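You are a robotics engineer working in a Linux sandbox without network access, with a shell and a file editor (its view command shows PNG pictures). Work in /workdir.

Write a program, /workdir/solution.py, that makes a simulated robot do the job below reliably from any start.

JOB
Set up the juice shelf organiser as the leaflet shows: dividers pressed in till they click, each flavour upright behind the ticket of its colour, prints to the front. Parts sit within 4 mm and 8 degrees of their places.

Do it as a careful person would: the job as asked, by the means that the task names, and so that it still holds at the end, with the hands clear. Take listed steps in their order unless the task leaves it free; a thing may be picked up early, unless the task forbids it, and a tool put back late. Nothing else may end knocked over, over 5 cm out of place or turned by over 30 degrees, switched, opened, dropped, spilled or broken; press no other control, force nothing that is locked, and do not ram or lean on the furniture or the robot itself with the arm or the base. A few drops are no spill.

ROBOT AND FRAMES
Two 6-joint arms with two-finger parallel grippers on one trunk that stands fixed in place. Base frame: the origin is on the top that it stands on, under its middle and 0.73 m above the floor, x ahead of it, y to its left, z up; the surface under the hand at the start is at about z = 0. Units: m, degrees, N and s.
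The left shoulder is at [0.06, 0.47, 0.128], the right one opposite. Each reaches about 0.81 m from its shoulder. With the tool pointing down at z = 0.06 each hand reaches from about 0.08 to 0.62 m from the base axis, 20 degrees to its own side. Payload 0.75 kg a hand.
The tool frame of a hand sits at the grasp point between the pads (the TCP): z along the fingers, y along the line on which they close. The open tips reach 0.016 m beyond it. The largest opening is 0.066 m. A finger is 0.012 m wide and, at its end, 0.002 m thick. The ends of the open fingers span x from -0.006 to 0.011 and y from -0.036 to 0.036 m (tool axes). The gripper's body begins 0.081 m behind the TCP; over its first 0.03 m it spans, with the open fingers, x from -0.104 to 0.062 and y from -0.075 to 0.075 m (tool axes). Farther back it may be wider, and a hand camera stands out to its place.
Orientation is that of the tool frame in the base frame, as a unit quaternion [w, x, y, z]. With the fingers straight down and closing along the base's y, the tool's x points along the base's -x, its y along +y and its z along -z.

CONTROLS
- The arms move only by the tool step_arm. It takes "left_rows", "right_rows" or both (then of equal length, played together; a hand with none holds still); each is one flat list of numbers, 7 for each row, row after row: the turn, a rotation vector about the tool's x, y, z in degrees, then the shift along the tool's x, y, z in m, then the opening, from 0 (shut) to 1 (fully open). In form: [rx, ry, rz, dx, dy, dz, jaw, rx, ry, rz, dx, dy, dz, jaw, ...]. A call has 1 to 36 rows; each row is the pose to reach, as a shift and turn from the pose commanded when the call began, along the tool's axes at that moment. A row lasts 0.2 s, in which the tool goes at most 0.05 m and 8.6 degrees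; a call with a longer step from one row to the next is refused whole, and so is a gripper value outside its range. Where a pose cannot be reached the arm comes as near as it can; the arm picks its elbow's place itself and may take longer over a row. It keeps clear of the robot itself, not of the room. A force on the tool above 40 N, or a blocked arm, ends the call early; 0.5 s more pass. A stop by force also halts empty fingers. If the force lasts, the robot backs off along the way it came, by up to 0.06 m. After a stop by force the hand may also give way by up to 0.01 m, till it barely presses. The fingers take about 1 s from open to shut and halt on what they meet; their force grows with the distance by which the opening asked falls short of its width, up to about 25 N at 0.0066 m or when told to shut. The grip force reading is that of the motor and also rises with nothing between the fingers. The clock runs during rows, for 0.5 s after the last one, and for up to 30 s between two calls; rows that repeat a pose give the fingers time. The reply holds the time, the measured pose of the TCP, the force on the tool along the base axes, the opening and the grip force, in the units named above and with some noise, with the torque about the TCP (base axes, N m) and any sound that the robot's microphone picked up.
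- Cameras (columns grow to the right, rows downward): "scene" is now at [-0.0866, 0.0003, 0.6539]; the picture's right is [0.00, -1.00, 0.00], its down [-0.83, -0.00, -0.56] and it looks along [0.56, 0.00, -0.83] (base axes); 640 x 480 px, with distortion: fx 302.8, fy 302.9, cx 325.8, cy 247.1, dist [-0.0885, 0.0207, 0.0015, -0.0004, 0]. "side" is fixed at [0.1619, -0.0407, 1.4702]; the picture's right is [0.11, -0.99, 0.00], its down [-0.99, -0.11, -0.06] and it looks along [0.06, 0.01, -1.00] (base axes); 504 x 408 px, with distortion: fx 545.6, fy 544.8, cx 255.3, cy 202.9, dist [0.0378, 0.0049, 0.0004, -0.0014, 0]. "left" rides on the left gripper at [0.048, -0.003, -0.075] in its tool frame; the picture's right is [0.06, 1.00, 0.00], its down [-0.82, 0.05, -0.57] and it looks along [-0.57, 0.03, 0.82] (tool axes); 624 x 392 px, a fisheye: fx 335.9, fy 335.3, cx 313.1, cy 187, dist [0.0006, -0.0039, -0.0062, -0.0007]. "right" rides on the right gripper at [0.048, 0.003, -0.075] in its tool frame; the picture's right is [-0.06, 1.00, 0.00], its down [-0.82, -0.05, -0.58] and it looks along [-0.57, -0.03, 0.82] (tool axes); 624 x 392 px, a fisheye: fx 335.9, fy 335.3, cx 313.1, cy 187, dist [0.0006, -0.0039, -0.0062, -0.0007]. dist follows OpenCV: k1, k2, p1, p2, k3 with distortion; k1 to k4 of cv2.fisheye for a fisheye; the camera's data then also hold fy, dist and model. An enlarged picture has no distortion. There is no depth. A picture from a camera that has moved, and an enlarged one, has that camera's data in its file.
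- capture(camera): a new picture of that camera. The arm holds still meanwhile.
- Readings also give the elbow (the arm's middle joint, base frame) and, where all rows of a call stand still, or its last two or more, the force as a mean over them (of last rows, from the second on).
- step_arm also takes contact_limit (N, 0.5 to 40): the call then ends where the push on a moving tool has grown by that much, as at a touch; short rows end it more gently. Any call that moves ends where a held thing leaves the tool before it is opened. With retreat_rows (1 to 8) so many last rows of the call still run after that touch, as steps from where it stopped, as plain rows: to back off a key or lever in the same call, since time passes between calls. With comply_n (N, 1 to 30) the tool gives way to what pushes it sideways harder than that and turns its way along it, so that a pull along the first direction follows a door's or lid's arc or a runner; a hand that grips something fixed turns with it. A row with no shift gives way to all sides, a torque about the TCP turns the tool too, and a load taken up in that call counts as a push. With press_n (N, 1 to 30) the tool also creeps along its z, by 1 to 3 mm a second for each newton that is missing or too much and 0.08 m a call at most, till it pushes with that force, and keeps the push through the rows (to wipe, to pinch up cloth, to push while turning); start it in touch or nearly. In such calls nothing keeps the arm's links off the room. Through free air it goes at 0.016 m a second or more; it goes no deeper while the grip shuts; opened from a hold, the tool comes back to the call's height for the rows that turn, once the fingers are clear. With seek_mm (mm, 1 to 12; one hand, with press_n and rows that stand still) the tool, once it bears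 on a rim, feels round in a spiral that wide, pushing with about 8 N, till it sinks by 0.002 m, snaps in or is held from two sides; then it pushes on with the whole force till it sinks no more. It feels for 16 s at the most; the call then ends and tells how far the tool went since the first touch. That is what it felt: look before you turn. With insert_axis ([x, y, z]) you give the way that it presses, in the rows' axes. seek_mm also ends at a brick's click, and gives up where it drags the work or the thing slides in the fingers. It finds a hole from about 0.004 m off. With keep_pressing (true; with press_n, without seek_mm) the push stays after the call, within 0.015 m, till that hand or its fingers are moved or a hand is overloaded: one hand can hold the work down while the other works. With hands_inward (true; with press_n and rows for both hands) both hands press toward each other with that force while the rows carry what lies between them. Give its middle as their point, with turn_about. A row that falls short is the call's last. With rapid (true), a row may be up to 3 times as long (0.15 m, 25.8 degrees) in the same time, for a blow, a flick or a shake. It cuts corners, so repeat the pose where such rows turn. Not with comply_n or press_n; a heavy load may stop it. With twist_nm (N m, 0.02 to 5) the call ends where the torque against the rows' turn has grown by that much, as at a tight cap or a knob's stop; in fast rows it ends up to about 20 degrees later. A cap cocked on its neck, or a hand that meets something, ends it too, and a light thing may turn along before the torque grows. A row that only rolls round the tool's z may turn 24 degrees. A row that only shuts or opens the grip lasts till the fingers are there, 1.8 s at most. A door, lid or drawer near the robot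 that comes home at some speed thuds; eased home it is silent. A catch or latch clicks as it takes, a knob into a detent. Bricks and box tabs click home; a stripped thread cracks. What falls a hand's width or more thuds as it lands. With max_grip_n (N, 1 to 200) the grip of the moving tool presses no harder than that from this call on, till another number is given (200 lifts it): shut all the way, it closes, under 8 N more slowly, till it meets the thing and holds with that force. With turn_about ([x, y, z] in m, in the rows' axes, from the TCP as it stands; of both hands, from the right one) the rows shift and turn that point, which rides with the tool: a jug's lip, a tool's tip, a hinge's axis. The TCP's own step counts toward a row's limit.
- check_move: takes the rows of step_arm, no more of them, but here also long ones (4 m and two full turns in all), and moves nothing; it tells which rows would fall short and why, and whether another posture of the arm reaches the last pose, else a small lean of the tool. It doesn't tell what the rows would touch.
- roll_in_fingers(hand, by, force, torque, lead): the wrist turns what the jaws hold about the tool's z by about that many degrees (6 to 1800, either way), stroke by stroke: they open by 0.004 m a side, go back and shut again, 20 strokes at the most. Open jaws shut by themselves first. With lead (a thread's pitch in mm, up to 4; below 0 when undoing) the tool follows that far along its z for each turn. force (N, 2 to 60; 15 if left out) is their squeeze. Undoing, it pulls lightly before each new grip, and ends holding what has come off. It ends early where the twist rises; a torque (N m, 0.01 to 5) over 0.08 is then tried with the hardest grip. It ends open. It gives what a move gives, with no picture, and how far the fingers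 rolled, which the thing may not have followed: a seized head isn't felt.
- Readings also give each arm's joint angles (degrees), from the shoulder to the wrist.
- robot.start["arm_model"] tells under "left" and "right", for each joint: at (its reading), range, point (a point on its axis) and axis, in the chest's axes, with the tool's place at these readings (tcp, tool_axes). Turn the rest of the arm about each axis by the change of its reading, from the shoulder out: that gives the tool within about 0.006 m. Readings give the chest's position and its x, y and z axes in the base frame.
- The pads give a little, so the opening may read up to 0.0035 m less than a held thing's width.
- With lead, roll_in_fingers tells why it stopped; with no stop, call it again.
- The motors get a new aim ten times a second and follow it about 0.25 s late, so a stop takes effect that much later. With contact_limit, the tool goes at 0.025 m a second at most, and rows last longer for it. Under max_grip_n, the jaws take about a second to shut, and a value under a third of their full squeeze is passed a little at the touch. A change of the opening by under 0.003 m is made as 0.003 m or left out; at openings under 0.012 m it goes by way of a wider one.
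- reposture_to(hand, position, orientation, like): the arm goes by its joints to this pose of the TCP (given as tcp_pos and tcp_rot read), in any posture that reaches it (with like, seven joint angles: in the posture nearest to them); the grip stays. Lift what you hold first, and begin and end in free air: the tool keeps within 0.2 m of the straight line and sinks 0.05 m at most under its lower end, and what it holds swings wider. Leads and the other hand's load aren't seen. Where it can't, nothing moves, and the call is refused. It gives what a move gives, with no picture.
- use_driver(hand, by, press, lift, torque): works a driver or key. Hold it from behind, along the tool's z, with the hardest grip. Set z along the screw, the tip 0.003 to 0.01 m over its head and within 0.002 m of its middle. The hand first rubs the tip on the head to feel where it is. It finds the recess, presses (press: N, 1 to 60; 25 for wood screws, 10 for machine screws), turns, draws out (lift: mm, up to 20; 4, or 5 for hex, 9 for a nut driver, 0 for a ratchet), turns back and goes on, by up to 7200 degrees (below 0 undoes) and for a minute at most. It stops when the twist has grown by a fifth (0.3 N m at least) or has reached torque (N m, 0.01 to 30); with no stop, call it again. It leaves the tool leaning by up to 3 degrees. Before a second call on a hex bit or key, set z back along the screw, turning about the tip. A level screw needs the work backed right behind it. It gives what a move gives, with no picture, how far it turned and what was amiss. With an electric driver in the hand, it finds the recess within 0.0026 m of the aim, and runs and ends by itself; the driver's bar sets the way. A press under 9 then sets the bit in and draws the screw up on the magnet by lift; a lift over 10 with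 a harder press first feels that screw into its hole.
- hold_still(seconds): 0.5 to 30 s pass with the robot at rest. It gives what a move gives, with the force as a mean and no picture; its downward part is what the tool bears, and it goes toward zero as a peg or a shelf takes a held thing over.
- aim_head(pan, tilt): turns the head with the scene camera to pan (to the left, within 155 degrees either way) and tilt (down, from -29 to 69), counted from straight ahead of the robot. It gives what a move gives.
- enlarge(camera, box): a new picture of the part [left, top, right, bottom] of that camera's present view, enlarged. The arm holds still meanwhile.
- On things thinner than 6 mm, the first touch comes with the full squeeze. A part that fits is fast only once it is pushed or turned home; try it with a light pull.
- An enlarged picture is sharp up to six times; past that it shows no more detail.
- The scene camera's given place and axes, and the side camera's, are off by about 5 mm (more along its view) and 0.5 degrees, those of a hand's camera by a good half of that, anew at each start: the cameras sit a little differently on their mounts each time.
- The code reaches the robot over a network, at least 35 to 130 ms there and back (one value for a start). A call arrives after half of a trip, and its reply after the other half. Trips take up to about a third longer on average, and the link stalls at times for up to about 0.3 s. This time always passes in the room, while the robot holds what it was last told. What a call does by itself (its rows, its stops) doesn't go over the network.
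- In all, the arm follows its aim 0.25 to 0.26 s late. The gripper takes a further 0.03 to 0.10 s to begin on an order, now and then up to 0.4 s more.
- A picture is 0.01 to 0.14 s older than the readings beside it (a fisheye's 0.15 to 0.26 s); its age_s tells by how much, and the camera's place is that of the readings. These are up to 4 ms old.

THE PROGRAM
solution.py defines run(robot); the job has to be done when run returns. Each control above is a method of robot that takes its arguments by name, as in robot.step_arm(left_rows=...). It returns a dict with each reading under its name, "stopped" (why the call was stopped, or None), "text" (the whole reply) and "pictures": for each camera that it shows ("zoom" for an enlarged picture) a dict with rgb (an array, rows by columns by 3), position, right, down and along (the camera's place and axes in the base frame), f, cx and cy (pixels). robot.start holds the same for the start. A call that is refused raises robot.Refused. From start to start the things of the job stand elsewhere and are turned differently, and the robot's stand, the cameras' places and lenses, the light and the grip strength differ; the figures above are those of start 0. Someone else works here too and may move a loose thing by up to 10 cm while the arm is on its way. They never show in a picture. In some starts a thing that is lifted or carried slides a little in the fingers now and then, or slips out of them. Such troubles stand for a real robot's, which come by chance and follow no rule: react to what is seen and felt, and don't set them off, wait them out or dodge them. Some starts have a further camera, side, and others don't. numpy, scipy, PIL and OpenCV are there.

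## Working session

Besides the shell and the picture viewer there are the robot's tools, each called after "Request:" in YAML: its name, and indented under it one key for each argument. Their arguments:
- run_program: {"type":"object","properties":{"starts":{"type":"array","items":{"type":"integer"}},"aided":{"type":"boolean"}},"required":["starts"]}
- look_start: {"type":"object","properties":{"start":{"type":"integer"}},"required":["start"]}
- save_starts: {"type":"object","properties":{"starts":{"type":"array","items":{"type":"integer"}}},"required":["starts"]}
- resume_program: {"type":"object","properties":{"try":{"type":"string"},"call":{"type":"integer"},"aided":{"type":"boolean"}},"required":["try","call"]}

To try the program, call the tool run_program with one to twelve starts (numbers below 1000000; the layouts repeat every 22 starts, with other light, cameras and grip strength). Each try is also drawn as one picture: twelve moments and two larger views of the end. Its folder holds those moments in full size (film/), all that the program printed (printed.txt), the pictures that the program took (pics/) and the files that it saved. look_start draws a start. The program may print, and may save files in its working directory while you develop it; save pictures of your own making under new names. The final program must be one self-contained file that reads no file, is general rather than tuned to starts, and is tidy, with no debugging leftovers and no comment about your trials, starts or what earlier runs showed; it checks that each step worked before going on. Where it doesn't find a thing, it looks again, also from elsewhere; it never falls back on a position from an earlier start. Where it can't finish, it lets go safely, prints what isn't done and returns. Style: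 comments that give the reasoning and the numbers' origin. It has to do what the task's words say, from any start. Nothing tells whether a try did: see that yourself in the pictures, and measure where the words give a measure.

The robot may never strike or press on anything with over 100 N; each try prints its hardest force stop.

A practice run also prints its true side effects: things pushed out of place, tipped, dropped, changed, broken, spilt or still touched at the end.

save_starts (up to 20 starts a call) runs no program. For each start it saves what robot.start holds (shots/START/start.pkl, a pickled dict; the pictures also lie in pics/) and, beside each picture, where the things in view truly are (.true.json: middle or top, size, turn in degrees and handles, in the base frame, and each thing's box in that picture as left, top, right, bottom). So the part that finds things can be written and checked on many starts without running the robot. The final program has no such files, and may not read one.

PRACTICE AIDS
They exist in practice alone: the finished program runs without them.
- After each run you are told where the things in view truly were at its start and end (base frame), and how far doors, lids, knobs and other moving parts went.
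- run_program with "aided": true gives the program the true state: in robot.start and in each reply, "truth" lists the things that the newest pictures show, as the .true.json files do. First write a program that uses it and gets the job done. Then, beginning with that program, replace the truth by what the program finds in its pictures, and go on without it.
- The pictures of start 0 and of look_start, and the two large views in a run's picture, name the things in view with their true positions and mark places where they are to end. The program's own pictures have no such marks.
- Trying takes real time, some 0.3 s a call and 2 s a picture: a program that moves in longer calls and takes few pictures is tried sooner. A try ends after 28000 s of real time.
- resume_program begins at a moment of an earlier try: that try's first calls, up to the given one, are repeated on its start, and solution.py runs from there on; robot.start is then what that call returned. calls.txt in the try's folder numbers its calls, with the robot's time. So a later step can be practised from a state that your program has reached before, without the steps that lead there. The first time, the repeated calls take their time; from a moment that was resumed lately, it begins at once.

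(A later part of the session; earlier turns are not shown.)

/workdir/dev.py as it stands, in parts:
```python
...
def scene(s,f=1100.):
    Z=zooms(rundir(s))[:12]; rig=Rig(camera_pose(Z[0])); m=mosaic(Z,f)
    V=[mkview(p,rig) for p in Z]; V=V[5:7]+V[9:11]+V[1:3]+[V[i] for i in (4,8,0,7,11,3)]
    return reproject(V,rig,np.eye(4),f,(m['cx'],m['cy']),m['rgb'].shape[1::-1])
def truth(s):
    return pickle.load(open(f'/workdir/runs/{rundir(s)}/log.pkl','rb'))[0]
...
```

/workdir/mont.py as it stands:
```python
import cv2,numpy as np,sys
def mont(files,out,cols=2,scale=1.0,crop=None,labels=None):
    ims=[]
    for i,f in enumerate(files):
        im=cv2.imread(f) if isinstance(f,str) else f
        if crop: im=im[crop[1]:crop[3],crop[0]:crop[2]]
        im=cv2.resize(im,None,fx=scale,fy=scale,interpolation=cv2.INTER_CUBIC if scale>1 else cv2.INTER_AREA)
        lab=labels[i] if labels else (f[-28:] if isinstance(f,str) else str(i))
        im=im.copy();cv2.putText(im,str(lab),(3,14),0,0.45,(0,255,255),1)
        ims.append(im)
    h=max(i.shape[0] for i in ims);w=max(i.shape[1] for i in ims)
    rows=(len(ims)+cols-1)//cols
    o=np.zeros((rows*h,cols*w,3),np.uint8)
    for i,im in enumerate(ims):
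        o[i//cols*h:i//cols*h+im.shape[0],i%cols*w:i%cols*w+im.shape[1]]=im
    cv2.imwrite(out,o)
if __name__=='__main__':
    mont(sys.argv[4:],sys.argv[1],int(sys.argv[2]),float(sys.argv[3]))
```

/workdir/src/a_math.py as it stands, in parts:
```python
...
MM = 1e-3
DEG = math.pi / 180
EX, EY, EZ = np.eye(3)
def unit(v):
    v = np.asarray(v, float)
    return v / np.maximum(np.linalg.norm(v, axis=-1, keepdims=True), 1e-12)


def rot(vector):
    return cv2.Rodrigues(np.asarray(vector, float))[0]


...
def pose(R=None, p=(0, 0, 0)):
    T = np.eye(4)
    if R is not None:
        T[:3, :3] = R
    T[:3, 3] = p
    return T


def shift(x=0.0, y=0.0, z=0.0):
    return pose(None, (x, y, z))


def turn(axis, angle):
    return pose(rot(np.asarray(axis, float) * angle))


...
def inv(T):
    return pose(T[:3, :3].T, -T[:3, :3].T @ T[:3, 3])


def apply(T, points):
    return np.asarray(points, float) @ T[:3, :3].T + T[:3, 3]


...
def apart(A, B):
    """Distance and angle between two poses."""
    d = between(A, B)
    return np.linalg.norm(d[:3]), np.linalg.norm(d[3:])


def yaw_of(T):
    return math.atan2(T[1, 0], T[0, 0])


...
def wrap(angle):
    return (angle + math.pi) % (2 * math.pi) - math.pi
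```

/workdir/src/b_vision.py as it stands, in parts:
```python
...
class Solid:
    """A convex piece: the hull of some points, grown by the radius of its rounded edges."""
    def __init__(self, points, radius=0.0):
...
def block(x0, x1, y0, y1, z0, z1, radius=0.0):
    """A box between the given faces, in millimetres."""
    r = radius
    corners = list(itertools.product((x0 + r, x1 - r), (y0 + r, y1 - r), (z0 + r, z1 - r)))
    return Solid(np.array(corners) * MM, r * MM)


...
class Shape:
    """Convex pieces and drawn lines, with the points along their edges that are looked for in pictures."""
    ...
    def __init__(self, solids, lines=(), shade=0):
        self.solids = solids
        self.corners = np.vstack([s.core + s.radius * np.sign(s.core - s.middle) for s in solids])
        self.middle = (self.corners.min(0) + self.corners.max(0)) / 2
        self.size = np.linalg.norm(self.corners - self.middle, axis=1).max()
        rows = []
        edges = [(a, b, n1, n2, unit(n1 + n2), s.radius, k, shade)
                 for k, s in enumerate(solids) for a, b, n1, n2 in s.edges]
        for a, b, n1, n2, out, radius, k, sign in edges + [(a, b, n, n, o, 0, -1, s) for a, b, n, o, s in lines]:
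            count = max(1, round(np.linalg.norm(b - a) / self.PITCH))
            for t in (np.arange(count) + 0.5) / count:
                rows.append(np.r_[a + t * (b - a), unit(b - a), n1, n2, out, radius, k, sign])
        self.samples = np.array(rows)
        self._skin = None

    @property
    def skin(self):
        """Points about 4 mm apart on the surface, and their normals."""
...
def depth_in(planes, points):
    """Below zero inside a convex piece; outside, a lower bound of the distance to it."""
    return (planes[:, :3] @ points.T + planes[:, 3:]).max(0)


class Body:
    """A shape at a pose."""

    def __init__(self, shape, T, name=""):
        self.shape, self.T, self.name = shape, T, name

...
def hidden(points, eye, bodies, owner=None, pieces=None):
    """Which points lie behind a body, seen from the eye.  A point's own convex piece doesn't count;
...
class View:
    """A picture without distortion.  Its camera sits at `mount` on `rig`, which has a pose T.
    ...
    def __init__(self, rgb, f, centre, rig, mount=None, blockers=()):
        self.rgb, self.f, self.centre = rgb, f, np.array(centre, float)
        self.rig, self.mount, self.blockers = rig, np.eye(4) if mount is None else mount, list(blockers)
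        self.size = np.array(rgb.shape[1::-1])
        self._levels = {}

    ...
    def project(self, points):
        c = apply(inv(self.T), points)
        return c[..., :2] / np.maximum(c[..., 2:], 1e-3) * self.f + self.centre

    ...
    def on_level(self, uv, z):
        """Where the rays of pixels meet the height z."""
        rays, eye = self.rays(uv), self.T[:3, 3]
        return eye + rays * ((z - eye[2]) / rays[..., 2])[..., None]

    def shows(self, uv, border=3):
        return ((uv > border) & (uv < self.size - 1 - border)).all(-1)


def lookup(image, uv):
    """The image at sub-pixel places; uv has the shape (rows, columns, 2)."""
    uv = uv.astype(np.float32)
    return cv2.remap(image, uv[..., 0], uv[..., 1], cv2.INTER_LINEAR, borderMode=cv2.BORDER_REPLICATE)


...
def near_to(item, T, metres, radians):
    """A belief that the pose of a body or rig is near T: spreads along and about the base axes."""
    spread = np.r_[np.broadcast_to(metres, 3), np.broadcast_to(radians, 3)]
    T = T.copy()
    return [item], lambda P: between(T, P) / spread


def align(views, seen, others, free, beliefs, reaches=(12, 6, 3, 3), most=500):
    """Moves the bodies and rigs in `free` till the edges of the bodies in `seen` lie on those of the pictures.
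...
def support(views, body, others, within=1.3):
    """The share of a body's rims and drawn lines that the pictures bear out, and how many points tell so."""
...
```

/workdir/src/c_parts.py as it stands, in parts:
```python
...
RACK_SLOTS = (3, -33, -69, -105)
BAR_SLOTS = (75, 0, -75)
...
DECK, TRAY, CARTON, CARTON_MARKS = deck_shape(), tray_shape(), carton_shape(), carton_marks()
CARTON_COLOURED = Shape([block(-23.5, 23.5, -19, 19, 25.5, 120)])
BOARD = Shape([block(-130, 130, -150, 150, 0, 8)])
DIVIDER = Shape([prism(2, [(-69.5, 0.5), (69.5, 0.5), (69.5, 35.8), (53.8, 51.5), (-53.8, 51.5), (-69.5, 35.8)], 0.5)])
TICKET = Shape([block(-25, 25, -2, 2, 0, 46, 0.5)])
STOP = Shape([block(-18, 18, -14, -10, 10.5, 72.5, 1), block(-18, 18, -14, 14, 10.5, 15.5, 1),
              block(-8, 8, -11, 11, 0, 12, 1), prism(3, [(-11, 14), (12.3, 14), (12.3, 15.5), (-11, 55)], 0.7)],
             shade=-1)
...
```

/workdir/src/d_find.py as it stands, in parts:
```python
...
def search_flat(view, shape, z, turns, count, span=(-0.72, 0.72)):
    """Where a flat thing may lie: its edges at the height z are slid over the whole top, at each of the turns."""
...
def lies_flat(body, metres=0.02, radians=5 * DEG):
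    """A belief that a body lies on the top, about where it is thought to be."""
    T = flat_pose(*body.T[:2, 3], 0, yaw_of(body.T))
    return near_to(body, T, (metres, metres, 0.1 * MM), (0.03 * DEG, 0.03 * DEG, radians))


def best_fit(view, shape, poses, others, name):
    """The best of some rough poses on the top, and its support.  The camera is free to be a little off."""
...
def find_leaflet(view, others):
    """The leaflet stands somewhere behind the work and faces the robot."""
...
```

View /workdir/v/a.png

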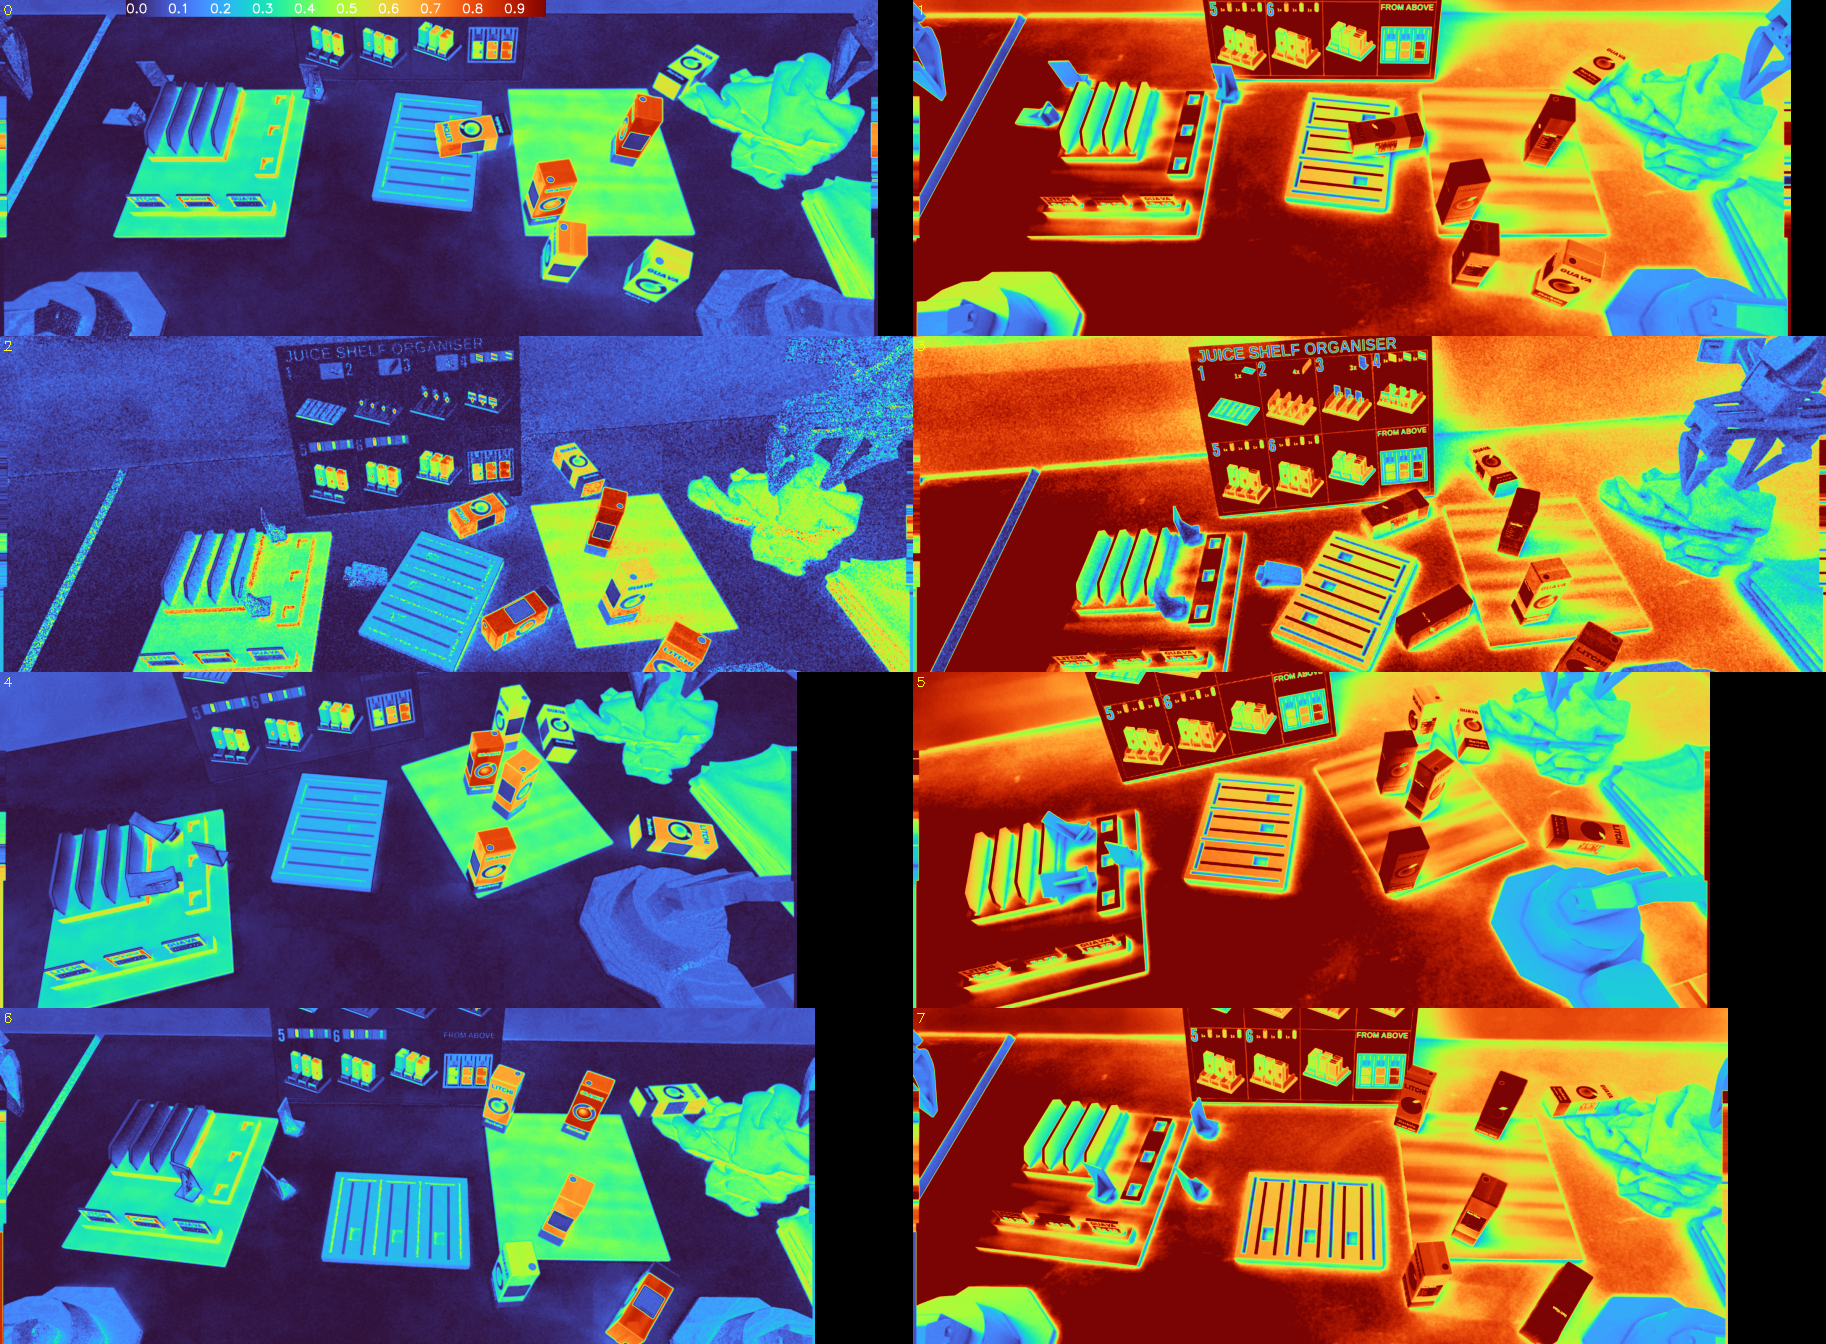

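```bash
cd /workdir && cat >> src/d_find.py <<'E'


def tints(view):
    """How much each pixel looks like each flavour, like wood, and like a black back stop (0 to 1)."""
    if "tints" not in view.made:
        image = cv2.GaussianBlur(view.rgb.astype(np.float32) + 1, (0, 0), 1.0)
        # White is the colour of the bright, dull pixels, which are mostly the top's.
        few = image[::5, ::5]
        dull = few[cv2.cvtColor(few, cv2.COLOR_RGB2HSV)[..., 1] < 0.25]
        dull = dull if len(dull) > 50 else few.reshape(-1, 3)
        white = np.median(dull[dull.sum(1) >= np.percentile(dull.sum(1), 65)], axis=0)
        hue, rich, light = cv2.split(cv2.cvtColor(image / white, cv2.COLOR_RGB2HSV))

        def above(x, middle, width):
            return np.clip((x - middle) / width + 0.5, 0, 1)

        def hues(middle, half):
            return above(half, np.abs((hue - middle + 180) % 360 - 180), 8)

        # Wood has the hue of the orange cartons; they are richer by 0.3, whatever the camera makes of both.
        warm = hues(32, 17) * above(rich, 0.22, 0.08)
        wood = rich[(warm > 0.5) & (rich < 0.66)]
        orange = above(rich, (np.median(wood) if len(wood) > 0.02 * rich.size else 0.46) + 0.22, 0.08)
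        lit = above(light, 0.4, 0.15)
        view.made["tints"] = dict(
            guava=hues(103, 25) * above(rich, 0.33, 0.1) * lit, litchi=hues(350, 20) * above(rich, 0.42, 0.1) * lit,
            orange=warm * orange * above(light, 0.55, 0.15), wood=warm * (1 - orange),
            stop=(1 - above(light, 0.39, 0.14)) * (1 - above(rich * light, 0.11, 0.05)))
    return view.made["tints"]


def silhouette(view, body, canvas, value=1, scale=1.0, origin=(0, 0)):
    for solid in body.shape.solids:
        points = apply(body.T, solid.core + 0.7 * solid.radius * np.sign(solid.core - solid.middle))
        if apply(inv(view.T), points)[:, 2].min() > 5 * MM:
            uv = (view.project(points) - origin) * scale
            cv2.fillConvexPoly(canvas, cv2.convexHull(np.round(uv * 8).astype(np.int32)), value, shift=3)
    return canvas


def gap_under(shape, T, supports):
    """How far a thing is from resting on the top or on one of the supports; below zero if it is sunk in."""
    points = apply(T, shape.rim)
    gap = points[:, 2].min()
    for body in supports:
        if np.linalg.norm(body.middle - apply(T, shape.middle)) < body.shape.size + shape.size:
            inside = apply(inv(body.T), points)
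            gap = min([gap] + [depth_in(solid.planes, inside).min() for solid in body.shape.solids])
    return gap


def rests(body, supports, spread=0.7 * MM):
    return [body], lambda T: np.array([gap_under(body.shape, T, supports) / spread])


def turns_about_z(ups, step, span=360):
    """Orientations in which each of the given directions of a thing points up."""
    out = []
    for up in unit(ups):
        axis = np.cross(up, EZ)
        R = rot((unit(axis) if np.linalg.norm(axis) > 1e-6 else EX) * math.acos(up[2]))
        out += [rot(EZ * a) @ R for a in np.radians(np.arange(0, span, step))]
    return np.array(out)


def all_round(count):
    k = np.arange(count) + 0.5
    z, angle = 1 - 2 * k / count, k * math.pi * (3 - math.sqrt(5))
    return np.c_[np.sqrt(1 - z * z) * np.cos(angle), np.sqrt(1 - z * z) * np.sin(angle), z]


def face_ups(shape):
    """The up directions of a thing that lies on a broad face of its hull."""
    hull = ConvexHull(np.vstack([solid.core for solid in shape.solids]))
    areas = {}
    for simplex, plane in zip(hull.simplices, hull.equations):
        a, b, c = hull.points[simplex]
        key = tuple(np.round(-plane[:3], 2) + 0.0)
        areas[key] = areas.get(key, 0) + np.linalg.norm(np.cross(b - a, c - a)) / 2
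    return np.array([key for key, area in areas.items() if area > 200 * MM * MM])


# A carton stands, or lies flat, or has one end up on the deck or a board.  A back stop may lean any way.
CARTON_TURNS = np.vstack([turns_about_z([EZ, -EZ], 10, 180),
                          turns_about_z([side + tip * EZ for side in (EX, EY) for tip in (-0.22, 0, 0.22)], 10)])
STOP_TURNS = np.vstack([turns_about_z(face_ups(STOP), 12), turns_about_z(all_round(110), 18)])


def match_silhouettes(view, shape, tinted, turns, like, unseen, seed, level, count):
    """The poses near the pixel `seed`, on a support at the height `level`, in which the tinted part of a shape best
    covers the pixels that look like it.  Pixels that are `unseen` count for nothing."""
    cells, play = 48, 11
    anchor = view.on_level(seed, level + 0.5 * shape.size)
    scale = cells / (2.5 * shape.size * view.f / apply(inv(view.T), anchor)[2])
    origin = np.array(seed) - cells / 2 / scale
    to_patch = np.c_[scale * np.eye(2), play - scale * origin]
    blur = max(0.5, 0.4 / scale)
    wanted, rival = (cv2.warpAffine(cv2.GaussianBlur(image, (0, 0), blur), to_patch, (cells + 2 * play,) * 2)
                     for image in ((2 * like - 1) * (1 - unseen), like * (1 - unseen)))
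    lowest = np.einsum("nj,pj->np", turns[:, 2], shape.corners - tinted.middle).min(1)
    middles = view.on_level(np.tile(seed, (len(turns), 1)), level - lowest)
    inside = np.zeros((len(turns), cells, cells), np.uint8)
    for solid in tinted.solids:
        points = np.einsum("nij,pj->npi", turns, solid.core - tinted.middle) + middles[:, None]
        for canvas, uv in zip(inside, np.round((view.project(points) - origin) * scale * 8).astype(np.int32)):
            cv2.fillConvexPoly(canvas, cv2.convexHull(uv), 1, shift=3)
    around = np.array([cv2.dilate(canvas, np.ones((5, 5), np.uint8)) for canvas in inside]) - inside
    score = 0
    for masks, patch, weight in ((inside, wanted, 1.0), (around, rival, -0.7)):
        shifted = np.lib.stride_tricks.sliding_window_view(patch, (cells, cells)).reshape(-1, cells * cells)
        score = score + weight * masks.reshape(len(turns), -1).astype(np.float32) @ shifted.T
    poses = []
    for k in np.argsort(-score.max(1))[:12 * count]:
        v, u = divmod(score[k].argmax(), 2 * play + 1)
        middle = view.on_level(seed + (np.array([u, v]) - play) / scale, level - lowest[k])
        T = pose(turns[k], middle - turns[k] @ tinted.middle)
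        if len(poses) < count and all(apart(T, other)[1] > 24 * DEG or apart(T, other)[0] > 0.02 for other in poses):
            poses.append(T)
    return poses


def tint_agreement(views, body, others):
    """The share of the seen points of a carton or back stop that have the colour that they should have."""
    marks = CARTON_MARKS if body.shape is CARTON else np.c_[STOP.skin[::5], np.ones(len(STOP.skin[::5]))]
    points, normals = apply(body.T, marks[:, :3]), marks[:, 3:6] @ body.T[:3, :3].T
    agreed = [np.zeros(0)]
    for view in views:
        eye, uv = view.T[:3, 3], view.project(points)
        seen = ((normals * unit(eye - points)).sum(1) > 0.25) & view.shows(uv)
        seen &= ~hidden(points, eye, [b for b in others if b is not body] + view.blockers)
        if seen.any():
            agreed.append(1 - np.abs(lookup(tints(view)[body.tint], uv[None, seen])[0] - marks[seen, 6]))
    agreed = np.concatenate(agreed)
    return float(agreed.mean()) if len(agreed) else 0.0


def quality(views, body, others):
    """How well the pictures bear out a loose thing's pose (0 to 1).  Few seen edges prove little."""
    share, count = support(views, body, others)
    return share * count / (count + 6) * tint_agreement(views, body, others) ** 2


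def settle_fit(views, body, others, supports, reaches=(14, 10, 6, 4, 3, 3)):
    beliefs = [near_to(body, body.T, 15 * MM, 14 * DEG), rests(body, supports)]
    align(views, [body], others, [body], beliefs, reaches, most=220)
    return quality(views, body, others)


def level_at(place, supports):
    """The height of the broad support under a place."""
    return max([0.0] + [body.shape.solids[0].core[:, 2].max() for body in supports if body.shape.size > 0.1 and
                        depth_in(body.shape.solids[0].planes, apply(inv(body.T), [[*place[:2], 4 * MM]]))[0] < 0])


def fit_near(view, tint, seed, others, supports, unseen, count=8):
    """The likeliest poses of a carton or back stop at a pixel, best first, each with its quality."""
    shape, tinted, turns = (STOP, STOP, STOP_TURNS) if tint == "stop" else (CARTON, CARTON_COLOURED, CARTON_TURNS)
    level = min(8 * MM, level_at(view.on_level(seed, 0.03), supports))
    found = []
    for T in match_silhouettes(view, shape, tinted, turns, tints(view)[tint], unseen, seed, level, count):
        body = Body(shape, T, tint, tint)
        found.append((settle_fit([view], body, others, supports), body))
    return sorted(found, key=lambda f: -f[0])


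def seeds(view, like, size, floor):
    """The middles of patches of a tint that are about `size` across or more, the fullest first."""
    span = size * view.f / np.linalg.norm(view.on_level(view.size / 2, 0.03) - view.T[:3, 3])
    k = max(1, int(span / 10))
    small = cv2.GaussianBlur(cv2.resize(like, None, fx=1 / k, fy=1 / k, interpolation=cv2.INTER_AREA), (0, 0),
                             0.42 * span / k)
    tops = np.argwhere((small == cv2.dilate(small, np.ones((9, 9)))) & (small > floor))
    return [(k * (np.array([u, v]) + 0.5) - 0.5) for v, u in tops[np.argsort(-small[tuple(tops.T)])]]
E
python3 - <<'E'
p='/workdir/src/b_vision.py'; s=open(p).read()
s=s.replace("self._levels","self.made")
s=s.replace('''    def __init__(self, shape, T, name=""):
        self.shape, self.T, self.name = shape, T, name''','''    def __init__(self, shape, T, name="", tint=None):
        self.shape, self.T, self.name, self.tint = shape, T, name, tint''')
s=s.replace('''        self._skin = None

''','''        rims = self.samples[self.samples[:, 16] >= 0][::3]
        self.rim = np.vstack([rims[:, :3] + rims[:, 15:16] * rims[:, 12:15]] + [s.core for s in solids])
        self._skin = None

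''',1)
open(p,'w').write(s)
p='/workdir/src/c_parts.py'; s=open(p).read()
s=s.replace("BOARD = Shape([block(-130, 130, -150, 150, 0, 8)])","BOARD = Shape([block(-130, 130, -150, 150, 0, 8)])\nWOOD_PATCH = Shape(BOARD.solids, shade=1)")
open(p,'w').write(s)
E
cat > exp/t1.py <<'E'
from dev import *
out={}
def stock(T): return [Body(DIVIDER,T@shift(x*MM,.065,.008),'div') for x in RACK_SLOTS]+[Body(TICKET,T@shift(x*MM,-.105,.008),'tick') for x in BAR_SLOTS]
STOCKED=Shape(TRAY.solids+[Solid(apply(b.T,b.shape.solids[0].core),.0005) for b in stock(np.eye(4))])
for s in map(int,sys.argv[1:]) if len(sys.argv)>1 else range(22):
    V=scene(s); tr=truth(s); t0=time.time(); rig=V.rig; C0=rig.T.copy()
    P=search_flat(V,DECK,16*MM,np.radians(np.arange(0,180,2.5)),3,(-.4,.4))
    sd,D=best_fit(V,DECK,[T@F for T in P for F in (np.eye(4),turn(EZ,math.pi)@shift(0,-12*MM))],[],'deck'); t1=time.time()
    cam=lambda: near_to(rig,C0,(.3*MM,.3*MM,8*MM),(.6*DEG,.6*DEG,.02*DEG))
    align([V],[D],[],[rig,D],[cam(),lies_flat(D)],(6,3,3))
    Wd=View(cv2.merge([(tints(V)['wood']*150+50).astype(np.uint8)]*3),V.f,V.centre,rig)
    P=search_flat(Wd,WOOD_PATCH,8*MM,np.radians(np.arange(0,180,2)),4)
    P=[P[0]]+[T for T in P if apart(T,P[0])[0]>.27][:1]
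    c=[]
    for T in [T@F for T in P for F in (np.eye(4),turn(EZ,math.pi))]:
        _,b=best_fit(V,STOCKED,[T],[D],'tray'); S=stock(b.T); c.append((np.mean([support([V],x,S+[Body(TRAY,b.T)],2)[0] for x in S]),b))
    st,TR=max(c,key=lambda f:f[0])
    sb,B=best_fit(V,BOARD,[T for T in P if apart(T,TR.T)[0]>.25],[D],'board'); t2=time.time()
    cov=align([V],[D,TR,B],[D,TR,B],[rig,D,TR,B],[cam(),lies_flat(D),lies_flat(TR),lies_flat(B)],(8,6,4,3,3),most=900)
    sl,L=find_leaflet(V,[D,TR,B]); t3=time.time()
    d=[t for t in tr if t['name']=='lane deck'][0]; k=[t for t in tr if t['name']=='orange shelf ticket'][0]
    print(s,'deck %.2f'%support([V],D,[])[0],(D.T[:2,3]-d['centre'][:2])/MM,'%.1f'%(wrap(yaw_of(D.T)-d['yaw']*DEG)/DEG),'tray',np.array([x[0] for x in c]),(apply(TR.T,[0,-.105,0])[:2]-k['centre'][:2])/MM,'board %.2f'%support([V],B,[])[0],B.T[:2,3],round(yaw_of(B.T)/DEG),'leaf %.2f'%sl,np.round(L.T[:3,3]/MM),round(yaw_of(L.T)/DEG),'%.1f %.1f %.1f'%(t1-t0,t2-t1,t3-t2))
    out[s]=(rig.T,D.T,TR.T,B.T,L.T)
pickle.dump(out,open('exp/flat.pkl','wb'))
E
./py exp/t1.py
```

```text
0 deck 0.94 [-8.63  1.35] 0.4 tray [0.3  0.32 0.33 0.2 ] [ 200.36 -621.19] board 0.34 [0.37 0.34] 90 leaf 0.83 [530.  50.   2.] -89 0.3 0.7 1.0
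1 deck 0.92 [1.3  2.71] -0.3 tray [0.27 0.19 0.37 0.75] [2.03 0.62] board 0.82 [ 0.37 -0.27] 90 leaf 0.87 [556.  39.  -6.] -90 0.3 0.5 0.8
2 deck 0.27 [-3.8  -4.38] 0.2 tray [0.32 0.6  0.27 0.29] [-18.56 -24.42] board 0.41 [ 0.36 -0.27] 91 leaf 0.83 [532.  44.  -8.] -96 0.3 0.7 1.1
3 deck 0.51 [-4.51 -1.75] 0.2 tray [0.16 0.26 0.27 0.91] [-0.25 -1.55] board 0.77 [ 0.37 -0.38] 90 leaf 0.82 [536. -10.   3.] -91 0.3 0.7 1.1
4 deck 0.95 [-1.8   0.78] -0.0 tray [0.12 0.15 0.26 0.32] [3.54 4.03] board 0.71 [ 0.32 -0.33] 90 leaf 0.78 [489. -30.   4.] -91 0.3 0.6 1.1
5 deck 0.98 [ 5.38 -4.14] -0.1 tray [0.21 0.26 0.36 0.31] [220.22  -6.93] board 0.74 [ 0.38 -0.38] 90 leaf 0.84 [546. -65.   3.] -90 0.3 0.6 1.1
6 deck 0.94 [-3.33  5.7 ] 0.6 tray [0.21 0.09 0.31 0.88] [-5.05  5.21] board 0.70 [ 0.37 -0.27] 90 leaf 0.88 [552.  62.  -5.] -87 0.3 0.5 0.7
7 deck 0.49 [-7.19 -1.81] -0.0 tray [0.22 0.05 0.31 0.73] [-1.44 -3.68] board 0.75 [ 0.36 -0.28] 90 leaf 0.85 [555.  30.  -5.] -91 0.3 0.6 0.8
8 deck 0.97 [ 5.69 -5.51] -0.3 tray [0.25 0.2  0.32 0.66] [ 6.92 -7.9 ] board 0.76 [ 0.37 -0.28] 90 leaf 0.85 [557.  49.  -5.] -89 0.3 0.6 0.7
9 deck 0.50 [-7.91 -6.8 ] 0.1 tray [0.15 0.11 0.36 0.35] [211.25  -5.26] board 0.76 [ 0.31 -0.32] 92 leaf 0.88 [496. -29.  -7.] -89 0.3 0.5 0.7
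10 deck 0.44 [-11.31   3.21] 0.4 tray [0.37 0.42 0.51 0.58] [-5.74  3.39] board 0.85 [ 0.36 -0.37] 90 leaf 0.81 [552. -23.  -2.] -89 0.3 0.6 0.9
11 deck 0.96 [ 7.72 -2.3 ] -0.7 tray [0.36 0.38 0.35 0.28] [12.07  0.67] board 0.74 [ 0.32 -0.34] 92 leaf 0.89 [511. -18.  -2.] -90 0.3 0.6 1.0
12 deck 0.95 [ 4.78 14.16] 0.4 tray [0.23 0.07 0.37 0.72] [ 0.48 11.08] board 0.71 [ 0.38 -0.22] 94 leaf 0.86 [559.  54.  -6.] -89 0.3 0.5 0.7
13 deck 0.96 [7.97 3.25] 0.4 tray [0.35 0.75 0.27 0.15] [7.75 3.13] board 0.67 [ 0.38 -0.27] 90 leaf 0.84 [546. 151.  -0.] -90 0.3 0.6 1.0
14 deck 0.93 [ 5.11 -2.53] 0.5 tray [0.15 0.17 0.33 0.47] [ 3.73 -4.61] board 0.81 [ 0.35 -0.35] 97 leaf 0.79 [548. -61.   2.] -89 0.3 0.6 0.8
15 deck 0.49 [ 5.17 -5.19] -0.4 tray [0.25 0.17 0.31 0.63] [ 3.27 -5.73] board 0.77 [ 0.37 -0.28] 90 leaf 0.88 [542.  -5.   3.] -90 0.3 0.6 0.8
16 deck 0.97 [ 0.99 -7.49] -0.7 tray [0.22 0.14 0.27 0.65] [ 1.93 -6.66] board 0.74 [ 0.37 -0.28] 90 leaf 0.78 [546.  33.  -3.] -90 0.3 0.5 0.7
17 deck 0.95 [-3.61 -1.54] -0.5 tray [0.23 0.23 0.34 0.71] [-1.31 -3.14] board 0.80 [ 0.36 -0.28] 90 leaf 0.83 [550. -40.  -5.] -91 0.3 0.6 1.0
18 deck 0.51 [2.57 4.42] -0.5 tray [0.27 0.06 0.3  0.63] [-0.32  0.73] board 0.72 [ 0.37 -0.28] 90 leaf 0.82 [542.  22.   4.] -88 0.3 0.6 1.0
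19 deck 0.98 [4.1  2.84] 0.7 tray [0.26 0.8  0.32 0.15] [2.25 1.9 ] board 0.69 [ 0.37 -0.27] 90 leaf 0.81 [544.  43.   4.] -89 0.3 0.6 0.7
20 deck 0.96 [-6.49 -0.79] 0.1 tray [0.19 0.18 0.34 0.57] [-8.4  -1.53] board 0.73 [ 0.32 -0.33] 91 leaf 0.78 [504. -17.  -4.] -88 0.3 0.6 1.0
21 deck 0.96 [ 4.39 -1.31] -0.0 tray [0.36 0.19 0.32 0.68] [ 5.77 -0.98] board 0.80 [ 0.37 -0.28] 90 leaf 0.82 [553.  48.   3.] -89 0.3 0.6 0.8
```

```bash
cd /workdir && ls -la . src exp && wc -l src/*.py
```

```text
.:
total 64
drwxr-xr-x  9 agent agent 4096 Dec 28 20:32 .
drwxr-xr-x 22 root  root  4096 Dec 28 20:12 ..
-rw-r--r--  1 agent agent 4628 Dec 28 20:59 dev.py
drwxr-xr-x  2 agent agent 4096 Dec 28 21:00 exp
-rw-r--r--  1 agent agent  896 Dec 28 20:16 mont.py
drwxr-xr-x  2 agent agent 4096 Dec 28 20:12 pics
-rwxr-xr-x  1 agent agent  110 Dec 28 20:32 py
drwxr-xr-x 33 agent agent 4096 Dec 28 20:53 runs
drwxr-xr-x 24 agent agent 4096 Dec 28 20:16 shots
-rw-r--r--  1 agent agent 6581 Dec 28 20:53 solution.py
drwxr-xr-x  2 agent agent 4096 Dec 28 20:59 src
drwxr-xr-x  3 agent agent 4096 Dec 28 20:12 start0
drwxr-xr-x  2 agent agent 4096 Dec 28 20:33 v

exp:
total 516
drwxr-xr-x 2 agent agent   4096 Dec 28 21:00 .
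drwxr-xr-x 9 agent agent   4096 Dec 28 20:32 ..
-rw-r--r-- 1 agent agent   3608 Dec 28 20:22 arm0.py
-rw-r--r-- 1 agent agent   2236 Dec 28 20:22 e1.py
-rw-r--r-- 1 agent agent   3633 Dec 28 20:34 e2.py
-rw-r--r-- 1 agent agent   1307 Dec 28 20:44 e3.py
-rw-r--r-- 1 agent agent    726 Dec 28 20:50 e4.py
-rw-r--r-- 1 agent agent   1139 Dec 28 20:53 e5.py
-rw-r--r-- 1 agent agent    540 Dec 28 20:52 f1.py
-rw-r--r-- 1 agent agent   1563 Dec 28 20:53 f2.py
-rw-r--r-- 1 agent agent   1326 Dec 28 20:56 f3.py
-rw-r--r-- 1 agent agent  17832 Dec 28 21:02 flat.pkl
-rw-r--r-- 1 agent agent    280 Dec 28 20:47 frig.pkl
-rw-r--r-- 1 agent agent   1444 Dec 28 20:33 k1.py
-rw-r--r-- 1 agent agent   2161 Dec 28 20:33 k2.py
-rw-r--r-- 1 agent agent   1209 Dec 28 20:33 k3.py
-rw-r--r-- 1 agent agent    598 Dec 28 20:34 k4.py
-rw-r--r-- 1 agent agent 381384 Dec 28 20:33 kin1.pkl
-rw-r--r-- 1 agent agent    670 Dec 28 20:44 lay.py
-rw-r--r-- 1 agent agent   1511 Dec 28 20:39 m1.py
-rw-r--r-- 1 agent agent    877 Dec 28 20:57 m10.py
-rw-r--r-- 1 agent agent   3601 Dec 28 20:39 m2.py
-rw-r--r-- 1 agent agent    815 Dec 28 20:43 m3.py
-rw-r--r-- 1 agent agent    350 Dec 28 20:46 m4.py
-rw-r--r-- 1 agent agent    431 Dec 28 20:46 m5.py
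-rw-r--r-- 1 agent agent   2439 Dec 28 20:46 m6.py
-rw-r--r-- 1 agent agent    959 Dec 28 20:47 m7.py
-rw-r--r-- 1 agent agent    974 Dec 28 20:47 m8.py
-rw-r--r-- 1 agent agent    194 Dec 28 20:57 m9.py
-rw-r--r-- 1 agent agent   2037 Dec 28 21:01 t1.py
-rw-r--r-- 1 agent agent   1010 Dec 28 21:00 t2.py
-rw-r--r-- 1 agent agent    317 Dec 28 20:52 v1.py

src:
total 56
drwxr-xr-x 2 agent agent  4096 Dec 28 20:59 .
drwxr-xr-x 9 agent agent  4096 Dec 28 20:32 ..
-rw-r--r-- 1 agent agent  1846 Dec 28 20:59 a_math.py
-rw-r--r-- 1 agent agent 18841 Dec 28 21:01 b_vision.py
-rw-r--r-- 1 agent agent  5245 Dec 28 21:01 c_parts.py
-rw-r--r-- 1 agent agent 14612 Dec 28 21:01 d_find.py
   87 src/a_math.py
  386 src/b_vision.py
   95 src/c_parts.py
  278 src/d_find.py
  846 total
```

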